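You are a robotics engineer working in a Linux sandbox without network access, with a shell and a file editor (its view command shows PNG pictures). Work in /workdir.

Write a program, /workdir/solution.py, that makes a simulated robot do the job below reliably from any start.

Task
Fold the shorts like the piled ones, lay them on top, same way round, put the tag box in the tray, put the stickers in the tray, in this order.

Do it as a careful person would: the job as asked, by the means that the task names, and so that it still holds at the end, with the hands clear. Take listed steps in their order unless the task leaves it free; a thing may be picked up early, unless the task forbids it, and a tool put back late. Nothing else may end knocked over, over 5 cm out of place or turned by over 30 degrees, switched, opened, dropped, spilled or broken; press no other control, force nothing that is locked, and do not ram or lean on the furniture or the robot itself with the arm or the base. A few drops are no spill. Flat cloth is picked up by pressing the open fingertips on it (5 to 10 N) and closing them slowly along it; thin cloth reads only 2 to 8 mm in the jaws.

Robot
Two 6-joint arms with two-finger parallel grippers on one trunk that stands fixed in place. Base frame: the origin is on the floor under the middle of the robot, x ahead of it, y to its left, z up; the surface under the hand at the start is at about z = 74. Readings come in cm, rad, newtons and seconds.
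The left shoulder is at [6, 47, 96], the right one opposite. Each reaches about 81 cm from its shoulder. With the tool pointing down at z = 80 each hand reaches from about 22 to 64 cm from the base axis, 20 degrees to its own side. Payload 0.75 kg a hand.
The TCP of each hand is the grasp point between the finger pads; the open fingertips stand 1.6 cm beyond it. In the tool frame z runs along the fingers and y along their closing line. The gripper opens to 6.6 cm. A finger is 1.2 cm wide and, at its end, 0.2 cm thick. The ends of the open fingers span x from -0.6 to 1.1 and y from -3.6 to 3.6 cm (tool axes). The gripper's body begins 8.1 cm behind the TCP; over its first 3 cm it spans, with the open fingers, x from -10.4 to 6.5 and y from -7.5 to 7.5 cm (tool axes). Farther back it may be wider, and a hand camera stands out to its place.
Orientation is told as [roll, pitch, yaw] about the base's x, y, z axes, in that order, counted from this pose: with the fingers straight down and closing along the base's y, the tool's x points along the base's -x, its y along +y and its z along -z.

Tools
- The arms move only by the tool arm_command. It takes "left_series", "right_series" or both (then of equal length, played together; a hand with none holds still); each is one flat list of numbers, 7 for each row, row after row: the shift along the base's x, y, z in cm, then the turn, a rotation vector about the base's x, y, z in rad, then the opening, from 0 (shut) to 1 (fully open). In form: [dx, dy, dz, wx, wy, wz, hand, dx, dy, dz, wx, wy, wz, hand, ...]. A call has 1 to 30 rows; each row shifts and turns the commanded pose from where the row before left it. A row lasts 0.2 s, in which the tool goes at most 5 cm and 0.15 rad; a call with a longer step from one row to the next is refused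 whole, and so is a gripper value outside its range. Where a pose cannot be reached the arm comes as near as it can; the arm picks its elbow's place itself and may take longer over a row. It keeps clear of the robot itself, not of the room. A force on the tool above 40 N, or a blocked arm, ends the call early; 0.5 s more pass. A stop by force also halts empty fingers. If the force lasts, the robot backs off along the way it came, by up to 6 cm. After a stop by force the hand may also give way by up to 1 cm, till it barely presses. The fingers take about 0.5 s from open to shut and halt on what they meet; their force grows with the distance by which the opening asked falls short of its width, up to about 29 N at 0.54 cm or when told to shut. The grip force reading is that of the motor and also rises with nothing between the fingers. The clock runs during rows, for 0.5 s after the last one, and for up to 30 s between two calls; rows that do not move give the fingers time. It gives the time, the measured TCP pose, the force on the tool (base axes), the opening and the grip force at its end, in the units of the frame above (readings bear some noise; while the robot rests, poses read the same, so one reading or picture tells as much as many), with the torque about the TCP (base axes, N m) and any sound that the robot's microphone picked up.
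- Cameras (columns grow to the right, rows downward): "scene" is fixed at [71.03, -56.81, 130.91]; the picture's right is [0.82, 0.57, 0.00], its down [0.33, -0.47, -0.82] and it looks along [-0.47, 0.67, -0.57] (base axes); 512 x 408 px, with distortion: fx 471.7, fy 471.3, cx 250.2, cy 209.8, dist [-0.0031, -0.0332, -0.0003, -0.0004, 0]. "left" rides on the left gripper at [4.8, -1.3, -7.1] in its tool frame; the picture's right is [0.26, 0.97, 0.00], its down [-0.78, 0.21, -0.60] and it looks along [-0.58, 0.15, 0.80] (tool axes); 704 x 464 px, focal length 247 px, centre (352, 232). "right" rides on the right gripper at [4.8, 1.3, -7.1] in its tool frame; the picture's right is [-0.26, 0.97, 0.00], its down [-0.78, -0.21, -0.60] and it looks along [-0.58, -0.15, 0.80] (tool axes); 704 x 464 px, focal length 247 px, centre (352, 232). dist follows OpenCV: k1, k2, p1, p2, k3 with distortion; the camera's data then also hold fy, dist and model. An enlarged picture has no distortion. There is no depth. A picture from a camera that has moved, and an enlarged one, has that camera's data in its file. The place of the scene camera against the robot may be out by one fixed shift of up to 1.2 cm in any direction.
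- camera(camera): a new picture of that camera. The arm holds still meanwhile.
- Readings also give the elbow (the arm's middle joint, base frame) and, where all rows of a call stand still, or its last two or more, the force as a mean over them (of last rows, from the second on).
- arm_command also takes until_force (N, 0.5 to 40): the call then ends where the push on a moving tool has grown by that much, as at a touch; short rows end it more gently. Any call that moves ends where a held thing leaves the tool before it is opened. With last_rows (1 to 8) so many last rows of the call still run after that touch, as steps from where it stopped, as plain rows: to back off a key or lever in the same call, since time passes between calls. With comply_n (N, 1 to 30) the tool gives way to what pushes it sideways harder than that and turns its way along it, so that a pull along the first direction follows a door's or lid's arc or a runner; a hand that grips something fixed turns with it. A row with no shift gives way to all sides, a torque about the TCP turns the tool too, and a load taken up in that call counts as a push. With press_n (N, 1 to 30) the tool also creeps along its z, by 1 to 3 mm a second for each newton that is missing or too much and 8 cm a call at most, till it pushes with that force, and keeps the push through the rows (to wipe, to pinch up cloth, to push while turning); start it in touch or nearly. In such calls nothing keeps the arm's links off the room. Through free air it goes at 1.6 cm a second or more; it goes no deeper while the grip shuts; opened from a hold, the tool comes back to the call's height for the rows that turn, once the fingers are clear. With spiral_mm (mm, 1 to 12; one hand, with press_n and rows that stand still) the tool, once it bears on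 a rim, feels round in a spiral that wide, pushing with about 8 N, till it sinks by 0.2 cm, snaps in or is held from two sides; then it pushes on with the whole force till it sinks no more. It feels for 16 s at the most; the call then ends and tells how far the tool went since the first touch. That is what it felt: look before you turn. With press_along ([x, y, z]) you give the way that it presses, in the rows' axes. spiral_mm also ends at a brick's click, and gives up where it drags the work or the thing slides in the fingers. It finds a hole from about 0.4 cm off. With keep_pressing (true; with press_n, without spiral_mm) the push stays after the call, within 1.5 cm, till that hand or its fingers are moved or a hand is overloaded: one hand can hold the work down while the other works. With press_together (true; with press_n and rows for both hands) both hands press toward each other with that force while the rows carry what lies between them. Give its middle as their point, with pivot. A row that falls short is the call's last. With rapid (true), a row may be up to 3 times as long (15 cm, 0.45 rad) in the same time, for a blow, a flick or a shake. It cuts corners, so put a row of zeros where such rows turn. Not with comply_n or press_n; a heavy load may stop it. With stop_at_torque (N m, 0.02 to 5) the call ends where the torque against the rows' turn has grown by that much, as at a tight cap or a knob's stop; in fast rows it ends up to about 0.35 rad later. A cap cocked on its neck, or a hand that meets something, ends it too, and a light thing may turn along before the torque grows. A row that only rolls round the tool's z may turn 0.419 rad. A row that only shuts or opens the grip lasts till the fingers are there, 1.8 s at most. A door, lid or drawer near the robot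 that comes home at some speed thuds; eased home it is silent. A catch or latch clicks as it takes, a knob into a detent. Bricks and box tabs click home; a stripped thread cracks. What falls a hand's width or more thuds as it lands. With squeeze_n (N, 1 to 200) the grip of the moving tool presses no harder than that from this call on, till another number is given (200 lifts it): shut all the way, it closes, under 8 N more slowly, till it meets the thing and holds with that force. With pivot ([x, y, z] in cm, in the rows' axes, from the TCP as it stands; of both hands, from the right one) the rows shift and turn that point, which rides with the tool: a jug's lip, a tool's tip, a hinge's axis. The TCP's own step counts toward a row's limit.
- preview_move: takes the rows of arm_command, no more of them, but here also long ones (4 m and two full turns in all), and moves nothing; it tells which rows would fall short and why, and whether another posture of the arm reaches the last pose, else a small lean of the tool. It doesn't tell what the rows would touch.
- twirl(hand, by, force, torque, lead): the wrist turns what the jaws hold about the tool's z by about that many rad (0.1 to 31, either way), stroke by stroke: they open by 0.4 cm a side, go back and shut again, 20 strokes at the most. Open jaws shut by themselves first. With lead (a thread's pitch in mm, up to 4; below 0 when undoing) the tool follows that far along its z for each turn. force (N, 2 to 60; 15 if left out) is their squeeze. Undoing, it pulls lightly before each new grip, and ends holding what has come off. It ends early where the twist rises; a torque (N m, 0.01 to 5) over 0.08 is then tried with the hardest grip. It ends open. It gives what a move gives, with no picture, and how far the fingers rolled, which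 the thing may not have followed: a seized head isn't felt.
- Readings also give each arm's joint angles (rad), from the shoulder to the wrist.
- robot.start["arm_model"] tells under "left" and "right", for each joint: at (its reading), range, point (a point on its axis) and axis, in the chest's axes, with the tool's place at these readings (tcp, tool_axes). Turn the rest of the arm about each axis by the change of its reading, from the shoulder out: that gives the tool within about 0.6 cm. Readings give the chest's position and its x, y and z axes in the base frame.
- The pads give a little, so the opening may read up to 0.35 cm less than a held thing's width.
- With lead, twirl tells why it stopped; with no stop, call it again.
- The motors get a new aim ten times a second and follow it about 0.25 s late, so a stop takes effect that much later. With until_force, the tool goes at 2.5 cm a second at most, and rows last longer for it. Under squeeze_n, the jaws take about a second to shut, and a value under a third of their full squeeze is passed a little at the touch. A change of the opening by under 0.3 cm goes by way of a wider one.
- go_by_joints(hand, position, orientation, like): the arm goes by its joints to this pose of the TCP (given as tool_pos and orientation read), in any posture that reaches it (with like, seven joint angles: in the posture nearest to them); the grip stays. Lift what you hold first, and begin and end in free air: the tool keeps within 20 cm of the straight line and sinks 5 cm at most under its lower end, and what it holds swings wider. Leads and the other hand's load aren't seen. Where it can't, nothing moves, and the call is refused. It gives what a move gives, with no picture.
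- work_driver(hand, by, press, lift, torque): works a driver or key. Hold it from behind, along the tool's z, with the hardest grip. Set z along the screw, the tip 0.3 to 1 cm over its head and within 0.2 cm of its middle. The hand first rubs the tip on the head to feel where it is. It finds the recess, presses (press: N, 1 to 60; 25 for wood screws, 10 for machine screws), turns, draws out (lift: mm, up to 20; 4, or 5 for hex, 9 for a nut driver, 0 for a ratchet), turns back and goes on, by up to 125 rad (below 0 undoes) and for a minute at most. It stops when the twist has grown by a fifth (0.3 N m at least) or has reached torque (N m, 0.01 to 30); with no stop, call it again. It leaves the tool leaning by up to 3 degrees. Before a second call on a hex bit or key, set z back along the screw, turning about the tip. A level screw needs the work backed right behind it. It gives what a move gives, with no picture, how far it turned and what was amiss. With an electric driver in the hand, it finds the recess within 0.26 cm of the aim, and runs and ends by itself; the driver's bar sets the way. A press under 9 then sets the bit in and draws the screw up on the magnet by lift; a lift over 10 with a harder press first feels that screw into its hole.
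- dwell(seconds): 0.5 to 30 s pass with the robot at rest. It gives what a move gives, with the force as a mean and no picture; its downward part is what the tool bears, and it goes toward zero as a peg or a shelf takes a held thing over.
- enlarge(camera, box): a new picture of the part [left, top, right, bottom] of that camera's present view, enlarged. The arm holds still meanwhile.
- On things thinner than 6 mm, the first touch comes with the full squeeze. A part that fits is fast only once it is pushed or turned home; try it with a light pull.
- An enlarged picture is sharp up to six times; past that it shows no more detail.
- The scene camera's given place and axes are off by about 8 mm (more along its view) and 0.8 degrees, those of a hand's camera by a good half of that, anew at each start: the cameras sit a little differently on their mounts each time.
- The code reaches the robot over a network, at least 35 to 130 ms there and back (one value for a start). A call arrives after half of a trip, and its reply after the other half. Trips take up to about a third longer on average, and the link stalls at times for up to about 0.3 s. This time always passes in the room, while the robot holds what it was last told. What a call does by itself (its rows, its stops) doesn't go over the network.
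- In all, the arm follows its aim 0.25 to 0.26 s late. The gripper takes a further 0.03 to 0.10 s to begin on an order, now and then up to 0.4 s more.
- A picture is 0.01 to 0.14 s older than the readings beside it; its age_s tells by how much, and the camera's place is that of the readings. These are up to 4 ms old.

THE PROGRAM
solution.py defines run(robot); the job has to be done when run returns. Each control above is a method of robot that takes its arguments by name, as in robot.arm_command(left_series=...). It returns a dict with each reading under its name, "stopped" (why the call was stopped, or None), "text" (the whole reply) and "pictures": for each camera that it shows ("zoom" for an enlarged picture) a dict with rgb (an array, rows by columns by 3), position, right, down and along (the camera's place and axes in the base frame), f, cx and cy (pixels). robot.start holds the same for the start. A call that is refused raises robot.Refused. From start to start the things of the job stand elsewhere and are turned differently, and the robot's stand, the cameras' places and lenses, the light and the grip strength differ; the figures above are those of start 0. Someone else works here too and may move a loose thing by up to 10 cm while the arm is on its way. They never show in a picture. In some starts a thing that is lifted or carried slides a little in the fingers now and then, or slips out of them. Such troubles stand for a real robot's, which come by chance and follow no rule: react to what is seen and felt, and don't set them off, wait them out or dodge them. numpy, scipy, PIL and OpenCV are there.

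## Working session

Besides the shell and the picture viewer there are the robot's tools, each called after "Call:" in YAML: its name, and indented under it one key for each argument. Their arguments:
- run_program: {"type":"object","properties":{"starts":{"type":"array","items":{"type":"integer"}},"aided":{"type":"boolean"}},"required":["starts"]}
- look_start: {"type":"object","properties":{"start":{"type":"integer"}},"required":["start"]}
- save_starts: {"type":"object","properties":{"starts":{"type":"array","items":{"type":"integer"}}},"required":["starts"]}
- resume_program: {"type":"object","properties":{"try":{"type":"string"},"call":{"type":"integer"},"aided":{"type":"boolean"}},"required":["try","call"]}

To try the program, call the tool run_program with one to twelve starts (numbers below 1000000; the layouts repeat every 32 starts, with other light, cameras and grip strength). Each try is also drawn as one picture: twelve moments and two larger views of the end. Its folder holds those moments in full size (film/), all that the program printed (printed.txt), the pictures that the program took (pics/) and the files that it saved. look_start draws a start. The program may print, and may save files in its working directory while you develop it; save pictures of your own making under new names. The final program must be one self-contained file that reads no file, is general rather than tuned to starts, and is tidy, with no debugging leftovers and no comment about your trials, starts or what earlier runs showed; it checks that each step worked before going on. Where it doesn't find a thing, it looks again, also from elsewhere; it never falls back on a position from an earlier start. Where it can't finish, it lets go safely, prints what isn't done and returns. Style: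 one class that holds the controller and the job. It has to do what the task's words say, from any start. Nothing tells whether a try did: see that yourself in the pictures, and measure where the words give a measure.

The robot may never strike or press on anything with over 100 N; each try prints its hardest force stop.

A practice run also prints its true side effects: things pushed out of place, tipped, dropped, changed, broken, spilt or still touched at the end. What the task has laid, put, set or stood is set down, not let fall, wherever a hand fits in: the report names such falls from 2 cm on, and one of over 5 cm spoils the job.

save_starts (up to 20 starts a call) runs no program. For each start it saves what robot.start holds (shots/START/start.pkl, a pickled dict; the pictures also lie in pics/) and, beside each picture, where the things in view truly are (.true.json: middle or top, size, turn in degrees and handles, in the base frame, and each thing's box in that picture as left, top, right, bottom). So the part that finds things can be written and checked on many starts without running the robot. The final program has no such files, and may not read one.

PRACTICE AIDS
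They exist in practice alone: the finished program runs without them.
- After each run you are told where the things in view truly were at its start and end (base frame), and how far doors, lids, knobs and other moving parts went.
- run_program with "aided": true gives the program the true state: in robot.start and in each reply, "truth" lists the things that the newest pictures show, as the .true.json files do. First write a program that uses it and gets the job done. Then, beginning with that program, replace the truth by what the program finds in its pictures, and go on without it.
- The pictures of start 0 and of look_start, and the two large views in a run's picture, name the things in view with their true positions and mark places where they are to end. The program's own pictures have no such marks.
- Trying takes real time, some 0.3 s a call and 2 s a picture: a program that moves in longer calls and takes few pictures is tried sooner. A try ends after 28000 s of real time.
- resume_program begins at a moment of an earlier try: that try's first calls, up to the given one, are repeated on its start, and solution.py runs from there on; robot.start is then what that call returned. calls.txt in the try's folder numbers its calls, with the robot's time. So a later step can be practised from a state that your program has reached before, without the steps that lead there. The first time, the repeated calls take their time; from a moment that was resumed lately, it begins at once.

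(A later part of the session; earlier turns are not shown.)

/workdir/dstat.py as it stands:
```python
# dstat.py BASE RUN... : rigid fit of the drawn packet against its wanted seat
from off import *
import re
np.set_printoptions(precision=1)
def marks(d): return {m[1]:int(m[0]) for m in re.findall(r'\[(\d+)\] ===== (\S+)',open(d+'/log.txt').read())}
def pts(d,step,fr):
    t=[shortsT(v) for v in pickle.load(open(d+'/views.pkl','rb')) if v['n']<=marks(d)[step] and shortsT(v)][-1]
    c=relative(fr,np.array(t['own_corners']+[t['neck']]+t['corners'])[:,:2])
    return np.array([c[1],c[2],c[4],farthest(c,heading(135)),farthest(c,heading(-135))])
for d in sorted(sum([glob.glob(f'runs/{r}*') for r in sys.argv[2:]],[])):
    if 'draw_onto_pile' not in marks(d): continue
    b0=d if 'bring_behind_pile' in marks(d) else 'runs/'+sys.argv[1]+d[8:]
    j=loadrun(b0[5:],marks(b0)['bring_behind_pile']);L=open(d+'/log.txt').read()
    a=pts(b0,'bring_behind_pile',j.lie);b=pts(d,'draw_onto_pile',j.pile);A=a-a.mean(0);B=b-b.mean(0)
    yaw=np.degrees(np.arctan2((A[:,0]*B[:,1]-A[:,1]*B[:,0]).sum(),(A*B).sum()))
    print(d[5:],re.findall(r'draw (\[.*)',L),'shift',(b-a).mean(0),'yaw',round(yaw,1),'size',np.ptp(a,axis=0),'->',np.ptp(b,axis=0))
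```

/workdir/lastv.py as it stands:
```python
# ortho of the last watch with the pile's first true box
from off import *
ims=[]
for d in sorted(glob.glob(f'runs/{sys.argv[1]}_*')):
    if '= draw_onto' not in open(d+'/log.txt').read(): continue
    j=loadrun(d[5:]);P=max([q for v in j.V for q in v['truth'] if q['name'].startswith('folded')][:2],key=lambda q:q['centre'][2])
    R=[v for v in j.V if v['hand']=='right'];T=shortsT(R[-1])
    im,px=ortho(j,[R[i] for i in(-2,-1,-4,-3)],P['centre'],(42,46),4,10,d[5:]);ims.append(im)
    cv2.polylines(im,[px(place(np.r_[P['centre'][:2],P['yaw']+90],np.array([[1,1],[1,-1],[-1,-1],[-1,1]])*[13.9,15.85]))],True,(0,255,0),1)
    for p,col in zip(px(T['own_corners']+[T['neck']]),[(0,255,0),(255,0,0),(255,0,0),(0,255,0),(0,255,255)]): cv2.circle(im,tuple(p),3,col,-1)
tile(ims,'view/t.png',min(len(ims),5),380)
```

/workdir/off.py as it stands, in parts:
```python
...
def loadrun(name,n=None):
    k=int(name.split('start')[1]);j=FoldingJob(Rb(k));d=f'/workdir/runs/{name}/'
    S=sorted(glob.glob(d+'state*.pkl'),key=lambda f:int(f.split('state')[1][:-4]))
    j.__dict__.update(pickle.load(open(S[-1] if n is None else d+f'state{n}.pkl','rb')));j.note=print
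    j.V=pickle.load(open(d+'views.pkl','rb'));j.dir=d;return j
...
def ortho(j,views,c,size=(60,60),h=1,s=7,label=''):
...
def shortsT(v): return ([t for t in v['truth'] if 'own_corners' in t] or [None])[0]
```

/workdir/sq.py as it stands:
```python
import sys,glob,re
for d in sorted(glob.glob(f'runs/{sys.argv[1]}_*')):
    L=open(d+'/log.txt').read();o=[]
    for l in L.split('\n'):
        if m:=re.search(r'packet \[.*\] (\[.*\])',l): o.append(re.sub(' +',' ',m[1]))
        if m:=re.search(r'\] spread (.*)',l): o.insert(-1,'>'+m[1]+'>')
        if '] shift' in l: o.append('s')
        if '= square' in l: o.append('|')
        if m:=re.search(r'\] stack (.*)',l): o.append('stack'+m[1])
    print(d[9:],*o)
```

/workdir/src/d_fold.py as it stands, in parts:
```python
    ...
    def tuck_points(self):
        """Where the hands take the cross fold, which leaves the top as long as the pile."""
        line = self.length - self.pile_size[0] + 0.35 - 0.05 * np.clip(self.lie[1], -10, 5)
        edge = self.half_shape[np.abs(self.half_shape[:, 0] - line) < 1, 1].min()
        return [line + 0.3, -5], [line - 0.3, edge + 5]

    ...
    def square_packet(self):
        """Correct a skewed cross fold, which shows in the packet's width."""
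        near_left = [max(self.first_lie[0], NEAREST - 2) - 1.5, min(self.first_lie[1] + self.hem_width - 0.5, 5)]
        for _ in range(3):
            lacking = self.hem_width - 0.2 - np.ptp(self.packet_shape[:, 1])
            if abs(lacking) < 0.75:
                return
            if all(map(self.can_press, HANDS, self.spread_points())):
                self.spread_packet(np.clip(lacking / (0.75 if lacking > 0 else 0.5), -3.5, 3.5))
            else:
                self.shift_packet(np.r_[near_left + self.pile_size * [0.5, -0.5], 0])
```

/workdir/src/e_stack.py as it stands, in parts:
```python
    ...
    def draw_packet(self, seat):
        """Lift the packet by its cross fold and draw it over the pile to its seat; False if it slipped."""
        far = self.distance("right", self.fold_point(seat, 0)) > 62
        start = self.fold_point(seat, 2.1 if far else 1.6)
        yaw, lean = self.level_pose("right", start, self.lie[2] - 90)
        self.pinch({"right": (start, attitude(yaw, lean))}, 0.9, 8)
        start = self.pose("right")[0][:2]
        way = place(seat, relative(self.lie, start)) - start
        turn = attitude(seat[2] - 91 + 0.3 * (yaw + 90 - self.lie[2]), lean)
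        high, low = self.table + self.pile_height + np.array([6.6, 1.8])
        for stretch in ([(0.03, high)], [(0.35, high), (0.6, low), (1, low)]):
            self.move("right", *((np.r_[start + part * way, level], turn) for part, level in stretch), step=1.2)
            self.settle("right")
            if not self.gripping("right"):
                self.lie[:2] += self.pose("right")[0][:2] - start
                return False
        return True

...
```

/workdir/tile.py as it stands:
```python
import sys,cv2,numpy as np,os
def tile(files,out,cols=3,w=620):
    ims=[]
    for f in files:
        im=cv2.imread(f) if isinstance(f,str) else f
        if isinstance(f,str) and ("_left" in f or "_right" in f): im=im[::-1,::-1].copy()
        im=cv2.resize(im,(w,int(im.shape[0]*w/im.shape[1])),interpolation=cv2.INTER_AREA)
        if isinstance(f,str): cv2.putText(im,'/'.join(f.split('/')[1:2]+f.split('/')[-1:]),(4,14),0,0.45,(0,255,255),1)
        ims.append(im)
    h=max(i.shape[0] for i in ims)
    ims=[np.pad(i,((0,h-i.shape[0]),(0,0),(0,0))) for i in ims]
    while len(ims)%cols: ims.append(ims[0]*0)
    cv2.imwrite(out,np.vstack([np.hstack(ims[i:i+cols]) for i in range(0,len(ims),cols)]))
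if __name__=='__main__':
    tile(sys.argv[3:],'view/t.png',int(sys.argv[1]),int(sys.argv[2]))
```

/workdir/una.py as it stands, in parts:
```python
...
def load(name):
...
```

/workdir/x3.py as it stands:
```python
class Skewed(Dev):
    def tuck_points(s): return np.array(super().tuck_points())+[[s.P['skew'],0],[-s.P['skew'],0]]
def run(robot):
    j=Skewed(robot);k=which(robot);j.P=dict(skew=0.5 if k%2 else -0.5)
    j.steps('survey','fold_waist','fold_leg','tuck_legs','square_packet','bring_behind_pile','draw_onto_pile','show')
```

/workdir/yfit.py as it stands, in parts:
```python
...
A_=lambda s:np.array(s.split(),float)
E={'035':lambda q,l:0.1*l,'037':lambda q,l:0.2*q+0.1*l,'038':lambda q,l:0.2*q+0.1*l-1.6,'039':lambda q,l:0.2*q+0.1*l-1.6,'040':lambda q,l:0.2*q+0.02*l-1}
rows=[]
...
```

```bash
cd /workdir && grep -h -B10 "\] STOP" runs/043_start40/log.txt runs/043_start48/log.txt runs/043_start124/log.txt| grep -E " l tip|STOP" | cut -c1-110 | head -30; grep "\] STOP" runs/03[5-9]*/log.txt | cut -c6-72
```

```text
[140]   . l tip [43.1 -8.9 77.3] goal [43.5 -9.  77. ] F [1.8, -1.8, 3.7] w 6.57  
[142]   . l tip [43.3 -8.7 76.7] goal [43.5 -9.  77. ] F [-9.5, 10.9, 3.0] w 6.57  
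[143]   . l tip [43.7 -8.9 76.8] goal [43.5 -9.  77. ] F [1.6, -1.5, 1.7] w 6.57  
[144]   . l tip [44.  -9.2 75.2] goal [43.5 -9.  75.2] F [-6.0, 7.3, 8.7] w 6.57 8 
[145]   . l tip [44.  -9.3 75.2] goal [43.5 -9.  75.2] F [-7.1, 8.8, 11.5] w 6.57 8 
[146]   . l tip [44.  -9.6 75.2] goal [44.  -9.6 75.2] F [0.9, -2.4, 1.0] w 1.91 8 stopped in row 3 (left hand
[146] STOP stopped in row 3 (left hand): the held thing left the tool; the commanded pose is now the measured 
[137]   . l tip [43.3 -8.6 77.2] goal [43.5 -8.9 77. ] F [2.0, -1.1, 2.2] w 6.59  
[139]   . l tip [43.3 -8.6 76.6] goal [43.5 -8.9 77. ] F [-10.6, 11.1, 3.6] w 6.59  
[140]   . l tip [43.7 -8.9 76.9] goal [43.5 -8.9 77. ] F [0.0, 0.7, 1.9] w 6.59  
[141]   . l tip [43.8 -9.2 75.3] goal [43.5 -8.9 75.3] F [-7.7, 9.9, 10.5] w 6.59 8 
[142]   . l tip [43.8 -9.3 75.3] goal [43.5 -8.9 75.3] F [-8.3, 10.2, 9.9] w 6.59 8 
[143]   . l tip [43.9 -9.5 75.4] goal [43.9 -9.5 75.4] F [-2.7, 2.4, 2.7] w 1.98 8 stopped in row 3 (left hand
[143] STOP stopped in row 3 (left hand): the held thing left the tool; the commanded pose is now the measured 
[144]   . l tip [44.2 -9.9 75.4] goal [43.9 -9.5 75.4] F [-7.9, 9.7, 11.1] w 1.98 8 
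[145]   . l tip [ 44.3 -10.   75.4] goal [ 44.3 -10.   75.4] F [7.4, -7.9, 1.1] w 0.93 8 stopped in row 1 (rig
[145] STOP stopped in row 1 (right hand): the held thing left the tool; the commanded pose is now the measured
[146]   . l tip [ 44.4 -10.2  75.6] goal [ 44.4 -10.2  75.6] F [6.4, -6.3, -0.6] w 2.27 8 stopped in row 3 (le
[146] STOP stopped in row 3 (left hand): the held thing left the tool; the commanded pose is now the measured 
[150]   . l tip [42.3 -0.2 77.1] goal [42.5 -0.5 77. ] F [0.6, -1.1, 3.1] w 6.58  
[152]   . l tip [42.4 -0.2 76.8] goal [42.5 -0.5 77. ] F [-7.3, 6.8, 2.6] w 6.58  
[153]   . l tip [42.7 -0.6 75.4] goal [42.5 -0.5 75.4] F [-3.0, 4.6, 9.4] w 6.57 8 
[154]   . l tip [42.7 -0.6 75.4] goal [42.5 -0.5 75.4] F [-3.3, 3.6, 10.1] w 6.57 8 
[155]   . l tip [43.  -0.9 75.4] goal [43.  -0.9 75.4] F [-2.4, 1.9, 2.2] w 1.93 8 stopped in row 3 (left hand
[155] STOP stopped in row 3 (left hand): the held thing left the tool; the commanded pose is now the measured 
035_start14/log.txt:[146] STOP stopped in row 3 (right hand): the h
035_start2/log.txt:[241] STOP stopped in row 2 (right hand): the he
035_start28/log.txt:[158] STOP stopped in row 3 (right hand): the h
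036_start19/log.txt:[152] STOP stopped in row 3 (left hand): the he
036_start34/log.txt:[154] STOP stopped in row 3 (right hand): the h
036_start34/log.txt:[156] STOP stopped in row 2 (left hand): the he
037_start66/log.txt:[231] STOP stopped in row 2 (right hand): the h
037_start70/log.txt:[157] STOP stopped in row 3 (left hand): the he
037_start70/log.txt:[159] STOP stopped in row 1 (left hand): the he
037_start83/log.txt:[77] STOP stopped in row 5 (right hand): the he
037_start87/log.txt:[304] STOP stopped in row 1 (left hand): the he
037_start90/log.txt:[149] STOP stopped in row 3 (right hand): the h
038_start64/log.txt:[153] STOP stopped in row 3 (right hand): the h
038_start71/log.txt:[155] STOP stopped in row 3 (left hand): the he
039_start68/log.txt:[151] STOP stopped in row 3 (right hand): the h
039_start75/log.txt:[159] STOP stopped in row 3 (left hand): the he
039_start91/log.txt:[232] STOP stopped in row 2 (right hand): the h
```

```bash
cd /workdir && python3 - <<'E'
import pickle,numpy as np
np.set_printoptions(precision=2,suppress=True)
X=pickle.load(open('nfit.pkl','rb'))
A=np.c_[np.ones(len(X)),X[:,7]-31.7,(X[:,3]-20)/20]
for n,c in(('finalW',9),('left',15),('right',16),('yaw',10),('waistdx',13)):
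    k=np.linalg.lstsq(A,X[:,c],rcond=None)[0];r=X[:,c]-A@k;print(n,k,np.sqrt(np.diag(np.linalg.inv(A.T@A)))*r.std(),r.std().round(2))
A=np.c_[A,X[:,10]]
for n,c in(('finalW',9),('left',15),('right',16)):
    k=np.linalg.lstsq(A,X[:,c],rcond=None)[0];r=X[:,c]-A@k;print(n,k,r.std().round(2))
print(X[X[:,0]==43][:,[1,2,3,10]])
E
```

```text
finalW [31.04  0.88 -0.17] [0.21 0.15 0.12] 0.73
left [-0.35  0.17  0.33] [0.13 0.1  0.08] 0.46
right [-0.31  0.7  -0.49] [0.2  0.14 0.12] 0.68
yaw [-0.22 -0.14  1.  ] [0.57 0.41 0.33] 1.95
waistdx [-0.82  0.09 -0.  ] [0.21 0.15 0.12] 0.71
finalW [31.02  0.87 -0.09 -0.07] 0.72
left [-0.33  0.19  0.22  0.1 ] 0.42
right [-0.35  0.68 -0.32 -0.18] 0.58
[[115.     0.    36.     0.5 ]
 [122.    17.78  47.     3.23]
 [124.     0.     0.    -0.42]
 [ 33.    36.74  44.    -0.86]
 [ 40.     0.     0.    -4.19]
 [ 42.     0.    22.     0.28]
 [ 46.     6.4   38.    -1.5 ]
 [ 47.    14.72  38.     3.29]
 [ 48.    -0.     0.    -2.14]
 [ 56.     0.    32.    -0.6 ]
 [ 62.     3.18  35.     1.62]
 [ 98.     0.     0.    -0.97]]
```

```bash
cd /workdir && sed -i "s/'040':lambda q,l:0.2\*q+0.02\*l-1}/'043':lambda q,l:0.3*(q-j.lie[2]+j.pile[2])-1}/; s/^np.set_printoptions(precision=1);print(X\[X.*$//" yfit.py && python3 yfit.py
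```

```text
[0, 1, 2, 7] [ 0.4  -0.17  0.04 -0.92] [0.16 0.04 0.02 0.42] 1.92
[0, 1, 2, 3, 4, 5, 7] [ 0.47 -0.18  0.04  0.02 -0.92  0.99 -0.88] [0.17 0.05 0.03 0.35 0.88 1.37 0.86] 1.88
[0, 1, 2, 6, 7] [ 0.31 -0.14  0.05 -1.67 -0.73] [0.16 0.04 0.02 0.7  0.41] 1.83
[0, 1, 2, 3, 7] [ 0.43 -0.18  0.05 -0.24 -0.62] [0.17 0.04 0.03 0.28 0.54] 1.91
```

```bash
cd /workdir && python3 - <<'E'
s=open('src/d_fold.py').read()
s=s.replace("[line + 0.3, -5], [line - 0.3, edge + 5]","[line + 0.8, -5], [line - 0.8, edge + 5]").replace("self.hem_width - 0.2 - np.ptp","self.hem_width + 0.35 - np.ptp").replace("abs(lacking) < 0.75","abs(lacking) < 0.6")
open('src/d_fold.py','w').write(s)
s=open('src/e_stack.py').read()
s=s.replace("seat[2] - 91 + 0.3 * (yaw + 90 - self.lie[2]), lean)","seat[2] - 88.5 + 0.4 * (yaw + 90 - self.lie[2]) - 0.08 * lean, lean)")
open('src/e_stack.py','w').write(s)
E
sed -i "s/skew=0.5 if k%2 else -0.5/skew=0.9 if int(robot.start['pictures']['scene']['position'][0]*100)%2 else 0/" x3.py && python3 mk2.py x3.py && tail -3 solution.py
```

```text
undefined: set()
def run(robot):
    j=Skewed(robot);k=which(robot);j.P=dict(skew=0.9 if int(robot.start['pictures']['scene']['position'][0]*100)%2 else 0)
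    j.steps('survey','fold_waist','fold_leg','tuck_legs','square_packet','bring_behind_pile','draw_onto_pile','show')
```

Call:
run_program:
  starts: [47,122,33,35,36,37,41,44,57,59,61,63]
  aided: true

```text
start 47: the program ran to its end; ended at 433 s after 289 calls; force stops 0; side effects: none; picture: runs/044_start47/film.png
truly, at the start (base frame, cm): red shorts middle [48.8, -38.0, 74.3], its own corners (two of the hem, then the upper outer ends) [[25.0, -6.3, 74.6], [25.0, -69.7, 74.6], [73.0, -57.8, 74.7], [72.9, -18.5, 75.1]], the middle of its top edge [73.0, -38.0, 74.2], 100% lying open; tag box middle [33.7, 9.7, 75.4], turned 105.0 degrees; order tray top [48.0, 6.0, 74.4], turned -90.0 degrees; stickers middle [32.0, -1.5, 75.3], turned 155.0 degrees; tray middle [48.0, 6.0, 76.0], turned -90.0 degrees
truly, at the end (base frame, cm): red shorts middle [41.4, -85.1, 78.1], its own corners (two of the hem, then the upper outer ends) [[49.0, -101.6, 76.4], [49.7, -102.3, 77.8], [56.1, -90.4, 77.5], [54.4, -91.3, 79.3]], the middle of its top edge [55.4, -72.2, 79.0], 30% lying open; tag box middle [33.7, 9.7, 75.4], turned 105.0 degrees; order tray top [48.0, 6.0, 74.4], turned -90.0 degrees; stickers middle [32.0, -1.5, 75.3], turned 155.0 degrees

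start 122: the program ran to its end; ended at 525 s after 355 calls; force stops 0; side effects: none; picture: runs/044_start122/film.png
truly, at the start (base frame, cm): red shorts middle [48.8, -38.0, 74.3], its own corners (two of the hem, then the upper outer ends) [[25.0, -6.3, 74.6], [25.0, -69.7, 74.6], [73.0, -57.8, 74.7], [72.9, -18.5, 75.1]], the middle of its top edge [73.0, -38.0, 74.2], 100% lying open; tag box middle [34.4, 12.5, 75.4], turned 113.0 degrees; order tray top [48.0, 6.0, 74.4], turned -90.0 degrees; stickers middle [32.5, 2.0, 75.3], turned 33.0 degrees; tray middle [48.0, 6.0, 76.0], turned -90.0 degrees
truly, at the end (base frame, cm): red shorts middle [46.3, -86.4, 78.1], its own corners (two of the hem, then the upper outer ends) [[49.6, -103.2, 76.5], [52.0, -105.0, 75.9], [62.9, -89.3, 74.2], [57.6, -94.2, 78.4]], the middle of its top edge [61.0, -76.5, 80.3], 32% lying open; tag box middle [34.4, 12.5, 75.4], turned 113.0 degrees; order tray top [48.0, 6.0, 74.4], turned -90.0 degrees; stickers middle [32.5, 2.0, 75.3], turned 33.0 degrees

start 33: the program ran to its end; ended at 261 s after 169 calls; force stops 0; side effects: none; picture: runs/044_start33/film.png
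truly, at the start (base frame, cm): red shorts middle [53.8, -28.0, 74.3], its own corners (two of the hem, then the upper outer ends) [[30.0, 3.7, 74.6], [30.0, -59.7, 74.6], [78.0, -47.8, 74.7], [77.9, -8.5, 75.1]], the middle of its top edge [78.0, -28.0, 74.2], 100% lying open; tag box middle [31.6, 14.6, 75.4], turned 27.0 degrees; order tray top [53.0, 16.0, 74.4], turned -90.0 degrees; stickers middle [40.9, 11.5, 75.3], turned 91.0 degrees; tray middle [53.0, 16.0, 76.0], turned -90.0 degrees
truly, at the end (base frame, cm): red shorts middle [39.1, -12.4, 75.1], its own corners (two of the hem, then the upper outer ends) [[39.1, -30.3, 74.2], [41.3, -33.2, 74.2], [55.1, -17.4, 74.4], [54.6, -15.9, 76.1]], the middle of its top edge [54.4, 2.0, 74.6], 32% lying open; tag box middle [31.6, 14.6, 75.4], turned 27.0 degrees; order tray top [53.0, 16.0, 74.4], turned -90.0 degrees; stickers middle [40.9, 11.5, 75.3], turned 91.0 degrees

start 35: the program ran to its end; ended at 276 s after 176 calls; force stops 0; side effects: none; picture: runs/044_start35/film.png
truly, at the start (base frame, cm): red shorts middle [48.8, -23.0, 74.3], its own corners (two of the hem, then the upper outer ends) [[25.0, 8.7, 74.6], [25.0, -54.7, 74.6], [73.0, -42.8, 74.7], [72.9, -3.5, 75.1]], the middle of its top edge [73.0, -23.0, 74.2], 100% lying open; tag box middle [27.0, 23.7, 75.4], turned -5.0 degrees; order tray top [48.0, 21.0, 74.4], turned -90.0 degrees; stickers middle [26.7, 16.0, 75.3], turned -93.0 degrees; tray middle [48.0, 21.0, 76.0], turned -90.0 degrees
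truly, at the end (base frame, cm): red shorts middle [35.6, -10.4, 75.0], its own corners (two of the hem, then the upper outer ends) [[33.1, -26.6, 74.7], [35.9, -31.5, 74.1], [52.6, -16.0, 74.5], [50.9, -14.4, 76.4]], the middle of its top edge [52.0, 3.6, 74.8], 33% lying open; tag box middle [27.0, 23.7, 75.4], turned -5.0 degrees; order tray top [48.0, 21.0, 74.4], turned -90.0 degrees; stickers middle [26.7, 16.0, 75.3], turned -93.0 degrees; tray middle [48.0, 21.0, 76.0], turned -90.0 degrees

start 36: the program ran to its end; ended at 408 s after 259 calls; force stops 0; side effects: none; picture: runs/044_start36/film.png
truly, at the start (base frame, cm): red shorts middle [48.8, -23.0, 74.3], its own corners (two of the hem, then the upper outer ends) [[25.0, 8.7, 74.6], [25.0, -54.7, 74.6], [73.0, -42.8, 74.7], [72.9, -3.5, 75.1]], the middle of its top edge [73.0, -23.0, 74.2], 100% lying open; tag box middle [35.8, 30.0, 75.4], turned 65.0 degrees; order tray top [48.0, 21.0, 74.4], turned -90.0 degrees; stickers middle [33.1, 20.3, 75.3], turned -77.0 degrees; tray middle [48.0, 21.0, 76.0], turned -90.0 degrees
truly, at the end (base frame, cm): red shorts middle [44.5, -71.3, 78.2], its own corners (two of the hem, then the upper outer ends) [[49.5, -88.3, 77.4], [49.8, -90.0, 78.4], [59.6, -78.3, 77.5], [57.6, -77.8, 79.4]], the middle of its top edge [60.4, -59.1, 78.7], 31% lying open; tag box middle [35.8, 30.0, 75.4], turned 65.0 degrees; order tray top [48.0, 21.0, 74.4], turned -90.0 degrees; stickers middle [33.1, 20.3, 75.3], turned -77.0 degrees; tray middle [48.0, 21.0, 76.0], turned -90.0 degrees

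start 37: the program ran to its end; ended at 481 s after 327 calls; force stops 0; side effects: none; picture: runs/044_start37/film.png
truly, at the start (base frame, cm): red shorts middle [48.8, -23.0, 74.3], its own corners (two of the hem, then the upper outer ends) [[25.0, 8.7, 74.6], [25.0, -54.7, 74.6], [73.0, -42.8, 74.7], [72.9, -3.5, 75.1]], the middle of its top edge [73.0, -23.0, 74.2], 100% lying open; tag box middle [28.6, 15.2, 75.4], turned -117.0 degrees; order tray top [48.0, 21.0, 74.4], turned -90.0 degrees; stickers middle [33.8, 27.6, 75.3], turned -163.0 degrees; tray middle [48.0, 21.0, 76.0], turned -90.0 degrees
truly, at the end (base frame, cm): red shorts middle [41.4, -71.4, 78.1], its own corners (two of the hem, then the upper outer ends) [[45.4, -89.5, 77.2], [47.9, -90.6, 77.2], [55.8, -77.7, 77.6], [55.4, -75.9, 79.3]], the middle of its top edge [56.3, -58.0, 77.6], 31% lying open; tag box middle [28.6, 15.2, 75.4], turned -117.0 degrees; order tray top [48.0, 21.0, 74.4], turned -90.0 degrees; stickers middle [33.8, 27.6, 75.3], turned -163.0 degrees; tray middle [48.0, 21.0, 76.0], turned -90.0 degrees

start 41: the program ran to its end; ended at 497 s after 325 calls; force stops 0; side effects: none; picture: runs/044_start41/film.png
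truly, at the start (base frame, cm): red shorts middle [48.8, -18.0, 74.3], its own corners (two of the hem, then the upper outer ends) [[25.0, 13.7, 74.6], [25.0, -49.7, 74.6], [73.0, -37.8, 74.7], [72.9, 1.5, 75.1]], the middle of its top edge [73.0, -18.0, 74.2], 100% lying open; tag box middle [35.6, 18.3, 75.4], turned -152.0 degrees; order tray top [48.0, 26.0, 74.4], turned -90.0 degrees; stickers middle [25.6, 19.9, 75.3], turned -118.0 degrees; tray middle [48.0, 26.0, 76.0], turned -90.0 degrees
truly, at the end (base frame, cm): red shorts middle [43.1, -66.3, 78.1], its own corners (two of the hem, then the upper outer ends) [[46.7, -85.1, 76.7], [47.8, -85.0, 78.1], [59.5, -69.7, 77.9], [57.1, -72.5, 78.3]], the middle of its top edge [58.5, -53.1, 79.0], 32% lying open; tag box middle [35.6, 18.3, 75.4], turned -152.0 degrees; order tray top [48.0, 26.0, 74.4], turned -90.0 degrees; stickers middle [25.6, 19.9, 75.3], turned -118.0 degrees; tray middle [48.0, 26.0, 76.0], turned -90.0 degrees

start 44: the program ran to its end; ended at 394 s after 261 calls; force stops 0; side effects: none; picture: runs/044_start44/film.png
truly, at the start (base frame, cm): red shorts middle [48.8, -33.0, 74.3], its own corners (two of the hem, then the upper outer ends) [[25.0, -1.3, 74.6], [25.0, -64.7, 74.6], [73.0, -52.8, 74.7], [72.9, -13.5, 75.1]], the middle of its top edge [73.0, -33.0, 74.2], 100% lying open; tag box middle [37.1, 26.2, 75.4], turned 78.0 degrees; order tray top [48.0, 11.0, 74.4], turned -90.0 degrees; stickers middle [30.8, 8.0, 75.3], turned -66.0 degrees; tray middle [48.0, 11.0, 76.0], turned -90.0 degrees
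truly, at the end (base frame, cm): red shorts middle [40.2, -80.5, 78.1], its own corners (two of the hem, then the upper outer ends) [[48.1, -96.2, 77.3], [49.4, -97.7, 77.2], [56.1, -85.5, 77.7], [53.9, -84.2, 79.3]], the middle of its top edge [53.8, -66.1, 78.2], 31% lying open; tag box middle [37.1, 26.2, 75.4], turned 78.0 degrees; order tray top [48.0, 11.0, 74.4], turned -90.0 degrees; stickers middle [30.8, 8.0, 75.3], turned -66.0 degrees

start 57: the program ran to its end; ended at 502 s after 331 calls; force stops 0; side effects: none; picture: runs/044_start57/film.png
truly, at the start (base frame, cm): red shorts middle [53.8, -28.0, 74.3], its own corners (two of the hem, then the upper outer ends) [[30.0, 3.7, 74.6], [30.0, -59.7, 74.6], [78.0, -47.8, 74.7], [77.9, -8.5, 75.1]], the middle of its top edge [78.0, -28.0, 74.2], 100% lying open; tag box middle [38.6, 24.1, 75.4], turned 49.0 degrees; order tray top [53.0, 16.0, 74.4], turned -90.0 degrees; stickers middle [38.6, 11.6, 75.3], turned -79.0 degrees; tray middle [53.0, 16.0, 76.0], turned -90.0 degrees
truly, at the end (base frame, cm): red shorts middle [48.9, -74.7, 78.1], its own corners (two of the hem, then the upper outer ends) [[57.9, -88.8, 77.3], [58.1, -92.6, 77.1], [64.7, -77.9, 77.7], [63.8, -76.8, 79.2]], the middle of its top edge [60.8, -58.7, 77.2], 30% lying open; tag box middle [38.6, 24.1, 75.4], turned 49.0 degrees; order tray top [53.0, 16.0, 74.4], turned -90.0 degrees; stickers middle [38.6, 11.6, 75.3], turned -79.0 degrees

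start 59: the program ran to its end; ended at 396 s after 263 calls; force stops 0; side effects: none; picture: runs/044_start59/film.png
truly, at the start (base frame, cm): red shorts middle [53.8, -23.0, 74.3], its own corners (two of the hem, then the upper outer ends) [[30.0, 8.7, 74.6], [30.0, -54.7, 74.6], [78.0, -42.8, 74.7], [77.9, -3.5, 75.1]], the middle of its top edge [78.0, -23.0, 74.2], 100% lying open; tag box middle [36.9, 28.3, 75.4], turned -2.0 degrees; order tray top [53.0, 21.0, 74.4], turned -90.0 degrees; stickers middle [33.1, 15.6, 75.3], turned 167.0 degrees; tray middle [53.0, 21.0, 76.0], turned -90.0 degrees
truly, at the end (base frame, cm): red shorts middle [43.1, -71.7, 78.1], its own corners (two of the hem, then the upper outer ends) [[50.1, -88.4, 77.3], [51.2, -89.4, 77.7], [59.3, -76.3, 77.6], [56.5, -76.9, 78.9]], the middle of its top edge [57.1, -57.7, 78.9], 31% lying open; tag box middle [36.9, 28.3, 75.4], turned -2.0 degrees; order tray top [53.0, 21.0, 74.4], turned -90.0 degrees; stickers middle [33.1, 15.6, 75.3], turned 167.0 degrees; tray middle [53.0, 21.0, 76.0], turned -90.0 degrees

start 61: the program ran to its end; ended at 391 s after 256 calls; force stops 0; side effects: none; picture: runs/044_start61/film.png
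truly, at the start (base frame, cm): red shorts middle [53.8, -28.0, 74.3], its own corners (two of the hem, then the upper outer ends) [[30.0, 3.7, 74.6], [30.0, -59.7, 74.6], [78.0, -47.8, 74.7], [77.9, -8.5, 75.1]], the middle of its top edge [78.0, -28.0, 74.2], 100% lying open; tag box middle [41.4, 32.0, 75.4], turned 22.0 degrees; order tray top [53.0, 16.0, 74.4], turned -90.0 degrees; stickers middle [38.7, 13.0, 75.3], turned 10.0 degrees; tray middle [53.0, 16.0, 76.0], turned -90.0 degrees
truly, at the end (base frame, cm): red shorts middle [46.5, -74.8, 78.1], its own corners (two of the hem, then the upper outer ends) [[53.5, -90.8, 76.6], [53.8, -92.7, 76.3], [60.7, -82.5, 77.5], [58.9, -80.9, 79.4]], the middle of its top edge [61.2, -62.8, 78.2], 30% lying open; tag box middle [41.4, 32.0, 75.4], turned 22.0 degrees; order tray top [53.0, 16.0, 74.4], turned -90.0 degrees; stickers middle [38.7, 13.0, 75.3], turned 10.0 degrees

start 63: the program ran to its end; ended at 266 s after 169 calls; force stops 0; side effects: none; picture: runs/044_start63/film.png
truly, at the start (base frame, cm): red shorts middle [48.8, -28.0, 74.3], its own corners (two of the hem, then the upper outer ends) [[25.0, 3.7, 74.6], [25.0, -59.7, 74.6], [73.0, -47.8, 74.7], [72.9, -8.5, 75.1]], the middle of its top edge [73.0, -28.0, 74.2], 100% lying open; tag box middle [32.7, 23.2, 75.4], turned -11.0 degrees; order tray top [48.0, 16.0, 74.4], turned -90.0 degrees; stickers middle [33.3, 13.8, 75.3], turned -49.0 degrees; tray middle [48.0, 16.0, 76.0], turned -90.0 degrees
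truly, at the end (base frame, cm): red shorts middle [36.2, -12.8, 75.0], its own corners (two of the hem, then the upper outer ends) [[36.0, -30.8, 74.1], [38.2, -34.2, 74.1], [52.9, -18.7, 74.5], [50.8, -17.0, 75.7]], the middle of its top edge [52.3, 1.1, 74.8], 33% lying open; tag box middle [32.7, 23.2, 75.4], turned -11.0 degrees; order tray top [48.0, 16.0, 74.4], turned -90.0 degrees; stickers middle [33.3, 13.8, 75.3], turned -49.0 degrees
```

```bash
cd /workdir && python3 sq.py 044; python3 rep.py 044 | grep -v STOP | sed 's/hem.*OUT/OUT/; s/ A .*//' ; python3 lastv.py 044; cat stages.py
```

```text
start122 [28.9 33.5] s >-3.22> [28.7 33.6] >-3.5> [28.7 33.4] | s [28.5 33.7] s s s stack[ 4.  -0.4 -0.4  0.4]
start33
start35
start36 [27.9 32.3] | s [28.7 32.9] s stack[ 0.6 -0.   0.2  2.3]
start37 [28.4 33.4] >-3.08> [28.4 33.6] >-3.43> [28.4 33.5] >-3.19> [28.4 33.6] | s [28.8 33.7] s stack[-0.7  0.8  0.6  1.7]
start41 [29. 34.6] >-3.5> [29.2 34.8] >-3.5> [29.1 34.7] >-3.5> [29.1 34.5] | s [29.2 34.4] s stack[0.9 0.6 0.8 2.4]
start44 [27.6 31.9] | s [27.6 32. ] s stack[ 0.6 -0.2  0.3  1. ]
start47 [27.7 30.7] s >1.47> [27.8 31.7] | s [28.1 31.5] s stack[-0.3  0.7  0.5 -0.2]
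start57 [28.8 34.4] >-3.5> [28.9 34.8] >-3.5> [29. 35.] >-3.5> [28.8 34.9] | s [29. 34.3] s stack[0.5 2.5 0.8 0.5]
start59 [27.6 32.2] | s [27.7 31.8] s stack[1.  0.3 0.7 1. ]
start61 [27.4 32.1] | s [27.6 31.9] s stack[ 0.2 -0.3 -0.1  1.2]
start63
start122 {skew:0.9}
    OUT far/left/near/right [4.9 -1.2 -1.6 0.5] h 4.2 0.32
start33 {skew:0.9}
    !     raise RuntimeError("the shorts did not fold to the size of the piled ones")
    ! RuntimeError: the shorts did not fold to the size of the piled ones
start35 {skew:0.9}
    !     raise RuntimeError("the shorts did not fold to the size of the piled ones")
    ! RuntimeError: the shorts did not fold to the size of the piled ones
start36 {skew:0}
    OUT far/left/near/right [0.6 -0.8 -1.7 0.8] h 3.4 0.31
start37 {skew:0.9}
    OUT far/left/near/right [-0.9 0.4 0.6 1.2] h 3.9 0.31
start41 {skew:0.9}
    OUT far/left/near/right [0.8 0.4 0.8 1.5] h 3.8 0.32
start44 {skew:0}
    OUT far/left/near/right [0.5 -0.7 -0.9 0.1] h 3.6 0.31
start47 {skew:0}
    OUT far/left/near/right [-0.3 0.4 -0.7 -1.3] h 2.9 0.3
start57 {skew:0.9}
    OUT far/left/near/right [0.3 2.5 -0.9 -0.1] h 4.2 0.3
start59 {skew:0}
    OUT far/left/near/right [0.8 0.2 0.1 -0.1] h 3.7 0.31
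start61 {skew:0}
    OUT far/left/near/right [-0.1 -0.5 -1.1 0.4] h 3.4 0.3
start63 {skew:0.9}
    !     raise RuntimeError("the shorts did not fold to the size of the piled ones")
    ! RuntimeError: the shorts did not fold to the size of the piled ones
# stages.py RUN_startK... : ortho of every watch after the survey
from off import *
ims=[];cols=0
for name in sys.argv[1:]:
    j=loadrun(name);S=sorted(int(f.split('state')[1][:-4]) for f in glob.glob(j.dir+'state*.pkl'))
    V=[v for v in j.V if v['n']>S[0] or j.V[0]['n']>5];row=[]
    for i in range(0,len(V)-3,4):
        T=shortsT(V[i+3]) or shortsT(V[i]);P=np.array(T['own_corners']+[T['neck']]);c=np.array(T['centre'][:2])
        im,px=ortho(j,[V[i+k] for k in(2,3,0,1)],c,(62,56),1 if T['centre'][2]<77 else 4.2,5.5,f"{name} {V[i]['n']}");row.append(im)
        for p,q,col in zip(px(P),P,[(0,255,0),(255,0,0),(255,0,0),(0,255,0),(0,255,255)]): cv2.circle(im,tuple(p),3,col,-1);cv2.putText(im,f'{q[2]-74:.1f}',tuple(p+[4,0]),0,0.4,col,1)
    ims.append(row);cols=max(cols,len(row))
tile([r[i] if i<len(r) else r[0]*0 for r in ims for i in range(cols)],'view/t.png',cols,ims[0][0].shape[1])
```

View /workdir/view/t.png

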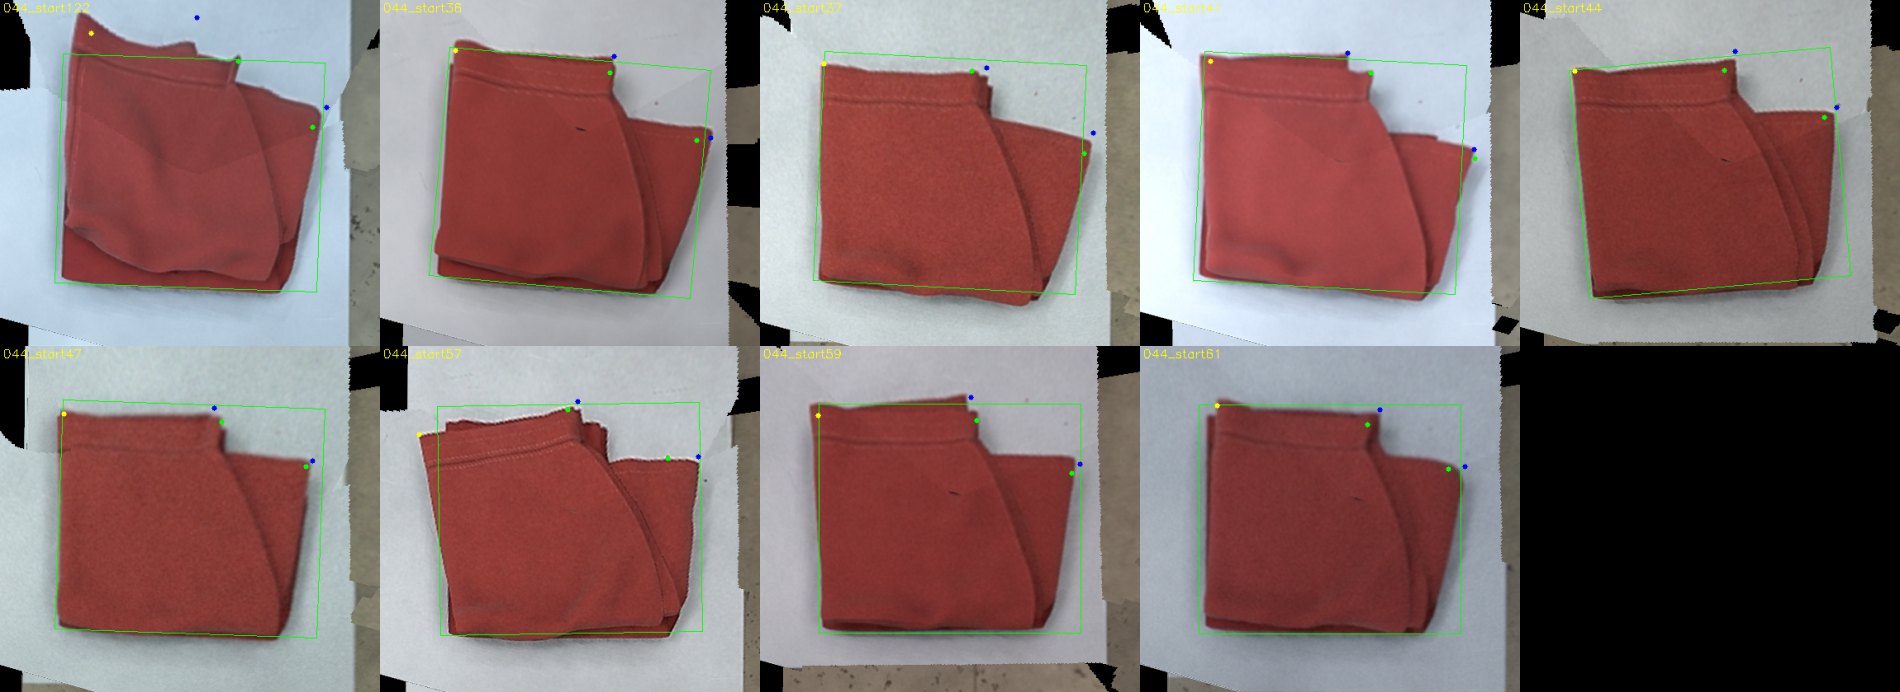

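```bash
cd /workdir && sed -n '/pile again/,$p' runs/044_start122/log.txt | grep -vE "tip \[ *[0-9.]+ +-?[0-9.]+ +(9[0-9]|1[01][0-9])\.| l tip" | cut -c1-125 | head -70; grep -h "\] shift\|\] draw" runs/043_start122/log.txt runs/039_start58/log.txt runs/037_start90/log.txt
```

```text
[267] pile again [ 43.8 -87.7  -3.5]
[268]   . r tip [ 68.5 -50.6  76.5] goal [ 68.8 -51.4  77.2] F [-6.8, 0.0, 5.8] w 6.55  
[269]   . r tip [ 68.6 -50.8  76.6] goal [ 68.8 -51.4  77.2] F [-6.7, 0.6, 2.6] w 6.55  
[270]   . r tip [ 68.8 -51.5  76.9] goal [ 68.8 -51.4  77.2] F [-6.7, -0.4, 1.6] w 6.55  
[271]   . r tip [ 69.1 -51.6  75.9] goal [ 68.8 -51.4  75.9] F [-7.4, 0.2, 8.0] w 6.55 6 
[272]   . r tip [ 69.2 -51.7  75.9] goal [ 68.8 -51.4  75.9] F [-8.1, 0.3, 8.9] w 6.55 6 
[273]   . r tip [ 68.6 -83.1  75.8] goal [ 67.1 -84.2  75.8] F [-12.4, 8.6, 8.6] w 6.55 6 
[274]   . r tip [ 68.1 -84.   75.8] goal [ 66.  -85.5  75.8] F [13.1, -4.4, 6.3] w 6.53 6 
[275]   . r tip [ 67.5 -84.6  75.8] goal [ 65.3 -86.   75.8] F [12.6, -4.5, 7.0] w 6.53 6 
[276]   . r tip [ 67.5 -84.6  75.8] goal [ 65.3 -86.   75.8] F [12.6, -4.9, 6.6] w 6.53  
[277]   . r tip [ 65.4 -86.   79.2] goal [ 65.3 -86.   82.8] F [9.4, -5.6, -4.5] w 6.55  
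[279] T [[75.5, -102.9, 74.1], [79.9, -106.0, 74.2], [90.1, -88.8, 74.4], [88.8, -89.8, 75.7]] [86.2, -71.1, 75.4] 77.9
[285] shift [ 74.3 -89.6  -3.5] got [-0.2  1.3  8.3]
[286]   . r tip [ 66.4 -84.4  76.1] goal [ 66.1 -84.   77.2] F [-7.8, 4.7, 5.2] w 6.55  
[287]   . r tip [ 66.1 -84.2  76. ] goal [ 66.1 -84.   77.2] F [13.1, -9.5, -1.5] w 6.55  
[288]   . r tip [ 65.8 -84.   76.2] goal [ 66.1 -84.   77.2] F [13.8, -9.7, -4.1] w 6.55  
[289]   . r tip [ 65.8 -83.8  76.3] goal [ 66.1 -84.   77.2] F [4.6, -2.9, -5.5] w 6.58  
[290]   . r tip [ 66.4 -84.   76. ] goal [ 66.1 -84.   76. ] F [-10.6, 7.5, 7.4] w 6.55 6 
[291]   . r tip [ 66.5 -84.1  75.9] goal [ 66.1 -84.   75.9] F [-9.9, 5.4, 8.6] w 6.55 6 
[292]   . r tip [ 67.4 -84.5  75.9] goal [ 67.1 -84.2  75.9] F [-9.3, 3.5, 7.7] w 6.55 6 
[293]   . r tip [ 67.4 -84.5  75.9] goal [ 67.2 -83.9  75.9] F [-6.7, 2.7, 8.0] w 6.55 6 
[294]   . r tip [ 67.4 -84.5  75.9] goal [ 67.2 -83.9  75.9] F [-6.9, 1.8, 6.4] w 6.55  
[295]   . r tip [ 67.2 -83.7  79.6] goal [ 67.2 -83.9  82.9] F [6.1, -3.6, -4.4] w 6.55  
[297] T [[75.7, -103.2, 74.1], [80.0, -106.5, 74.2], [90.5, -89.2, 74.4], [89.2, -90.3, 75.7]] [87.0, -71.5, 75.4] 77.9
[303] shift [ 74.3 -89.6  -3.5] got [0.2 1.  7.5]
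[304]   . r tip [ 67.1 -83.8  76.6] goal [ 66.7 -84.2  77.2] F [-1.9, 1.9, 3.6] w 6.55  
[305]   . r tip [ 66.8 -83.8  76.3] goal [ 66.7 -84.2  77.2] F [-7.6, 6.0, 2.7] w 6.55  
[306]   . r tip [ 66.6 -83.8  76.3] goal [ 66.7 -84.2  77.2] F [0.0, 0.2, -0.6] w 6.55  
[307]   . r tip [ 66.5 -84.1  76.5] goal [ 66.7 -84.2  77.2] F [-3.7, 3.9, -2.1] w 6.55  
[308]   . r tip [ 66.9 -84.7  75.9] goal [ 66.7 -84.2  75.9] F [-10.9, 8.3, 7.9] w 6.55 6 
[309]   . r tip [ 67.  -84.8  75.9] goal [ 66.7 -84.2  75.9] F [-11.2, 7.6, 9.0] w 6.55 6 
[310]   . r tip [ 67.3 -85.1  75.9] goal [ 67.1 -84.2  75.9] F [-13.0, 6.9, 7.9] w 6.55 6 
[311]   . r tip [ 67.3 -85.1  75.9] goal [ 67.2 -83.9  75.9] F [-6.2, 2.3, 7.1] w 6.55 6 
[312]   . r tip [ 67.3 -85.   75.9] goal [ 67.3 -83.6  75.9] F [1.3, -1.8, 6.3] w 6.55 6 
[313]   . r tip [ 67.4 -85.   75.9] goal [ 67.3 -83.6  75.9] F [-3.4, 2.1, 6.2] w 6.55  
[314]   . r tip [ 67.  -84.4  79.8] goal [ 67.3 -83.6  82.9] F [11.1, -6.3, -4.9] w 6.55  
[316] T [[75.7, -103.4, 74.1], [80.0, -106.7, 74.2], [90.7, -89.5, 74.4], [89.3, -90.6, 75.7]] [87.4, -71.8, 75.4] 77.9
[322] shift [ 74.3 -89.6  -3.5] got [0.4 0.8 6.8]
[322] ===== bring_behind_pile 473.5
[322] draw [-11.8   1.7] -62.82 45
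[323]   . r tip [ 62.8 -88.5  76.3] goal [ 63.1 -87.8  77.2] F [-10.7, 5.6, 3.7] w 5.95  
[324]   . r tip [ 62.9 -88.3  76.1] goal [ 63.1 -87.8  77.2] F [11.9, -6.6, -2.5] w 5.95  
[325]   . r tip [ 62.8 -87.9  76.2] goal [ 63.1 -87.8  77.2] F [13.3, -7.1, -5.7] w 5.95  
[326]   . r tip [ 63.1 -87.4  76.5] goal [ 63.1 -87.8  77.2] F [8.1, -4.3, -6.7] w 5.95  
[327]   . r tip [ 63.6 -87.6  75.9] goal [ 63.1 -87.8  75.9] F [-9.2, 4.2, 7.5] w 5.95 8 
[328]   . r tip [ 63.8 -87.7  75.9] goal [ 63.1 -87.8  75.9] F [-5.5, 2.5, 9.1] w 5.95 8 
[329]   . r tip [ 64.4 -87.4  75.8] goal [ 63.1 -87.8  75.8] F [-8.2, 5.3, 12.4] w 0.38 8 
[330]   . r tip [ 64.4 -87.4  75.8] goal [ 63.1 -87.8  75.8] F [-2.2, 1.5, 9.5] w 0.38  
[331]   . r tip [ 64.2 -86.8  82.2] goal [ 63.5 -87.3  83.9] F [-10.2, 3.9, 1.2] w 0.36  
[332]   . r tip [ 63.5 -86.8  81.4] goal [ 63.5 -87.3  83.9] F [10.6, -4.1, -6.8] w 0.36  
[333]   . r tip [ 63.5 -87.   82.5] goal [ 63.5 -87.3  83.9] F [2.1, 0.3, -5.2] w 0.36  
[334]   . r tip [ 63.5 -87.3  83.7] goal [ 63.5 -87.3  83.9] F [7.1, -3.2, -6.9] w 0.36  
[335]   . r tip [ 35.1 -85.6  81.5] goal [ 34.6 -85.2  79.1] F [7.3, -3.7, -5.3] w 0.38  
[336]   . r tip [ 35.1 -85.5  81.1] goal [ 34.6 -85.2  79.1] F [1.9, -1.6, 2.4] w 0.38  
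[337]   . r tip [ 34.6 -85.4  79.6] goal [ 34.6 -85.2  79.1] F [2.5, -1.4, 2.0] w 0.38  
[338]   . r tip [ 34.5 -85.3  79.2] goal [ 34.6 -85.2  79.1] F [1.4, 0.1, 3.0] w 0.38  
[339]   . r tip [ 34.6 -85.2  79.3] goal [ 34.6 -85.2  79.1] F [0.1, 0.8, 0.6] w 3.29  
[340]   . r tip [ 30.9 -84.9  78.6] goal [ 31.1 -85.   79.4] F [5.5, -3.1, -4.4] w 3.31  
[341]   . r tip [ 30.9 -84.9  78.6] goal [ 31.1 -85.   79.4] F [-0.9, 1.7, 1.5] w 5.28  
[342]   . r tip [ 29.9 -82.5  87.2] goal [ 31.  -82.8  88.5] F [0.2, -0.3, -4.6] w 5.28  
[344] T [[49.6, -103.2, 76.5], [52.0, -105.0, 75.9], [62.9, -89.3, 74.2], [57.6, -94.2, 78.4]] [61.0, -76.5, 80.3] 81.4
[350] stack [ 4.  -0.4 -0.4  0.4]
[350] ===== draw_onto_pile 514.5
[354] T [[49.6, -103.2, 76.5], [52.0, -105.0, 75.9], [62.9, -89.3, 74.2], [57.6, -94.2, 78.4]] [61.0, -76.5, 80.3] 81.4
[355] ===== show 525.0
[178] shift [ 76.1 -56.5  -3.1] got [0.1 0.2 1. ]
[213] shift [ 74.3 -89.4  -3.2] got [-0.3  0.2  4. ]
[213] draw [-12.3   2.1] -71.44 47
[169] shift [30.3 32.7] got [-0.2 -0.1] 1.0
[203] shift [30.3  0. ] got [-0.1  0.7] 3.61
[203] draw [-12.4   1.9] -72.03 43
[186] shift [ 76.2 -56.9  -3.3] 0 -0.0 got [-0.1 -0.2  1. ]
[221] shift [ 74.3 -89.4  -3.2] 6.87 -3.78 got [-0.8 -0.2  1.7]
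[221] draw [-12.4   2. ] -73.06 43
```

```bash
cd /workdir && cat > st2.py <<'E'
# st2.py N RUN_startK... : ortho of the last N watches
from off import *
N=int(sys.argv[1]);ims=[]
for name in sys.argv[2:]:
    j=loadrun(name);V=[v for v in j.V if v['hand']=='right'][-4*N:]
    for i in range(0,len(V),4):
        T=shortsT(V[i+3]) or shortsT(V[i]);P=np.array(T['own_corners']+[T['neck']]);c=np.array(T['centre'][:2])
        im,px=ortho(j,[V[i+k] for k in(2,3,0,1)],c-[4,0],(52,46),1.3 if T['centre'][2]<77 else 4.2,8,f"{name} {V[i]['n']}");ims.append(im)
        for p,q,col in zip(px(P),P,[(0,255,0),(255,0,0),(255,0,0),(0,255,0),(0,255,255)]): cv2.circle(im,tuple(p),3,col,-1);cv2.putText(im,f'{q[2]-74:.1f}',tuple(p+[4,0]),0,0.4,col,1)
tile(ims,'view/t.png',N if N>2 else 4,368)
E
python3 st2.py 4 044_start122
```

```text
(no output)
```

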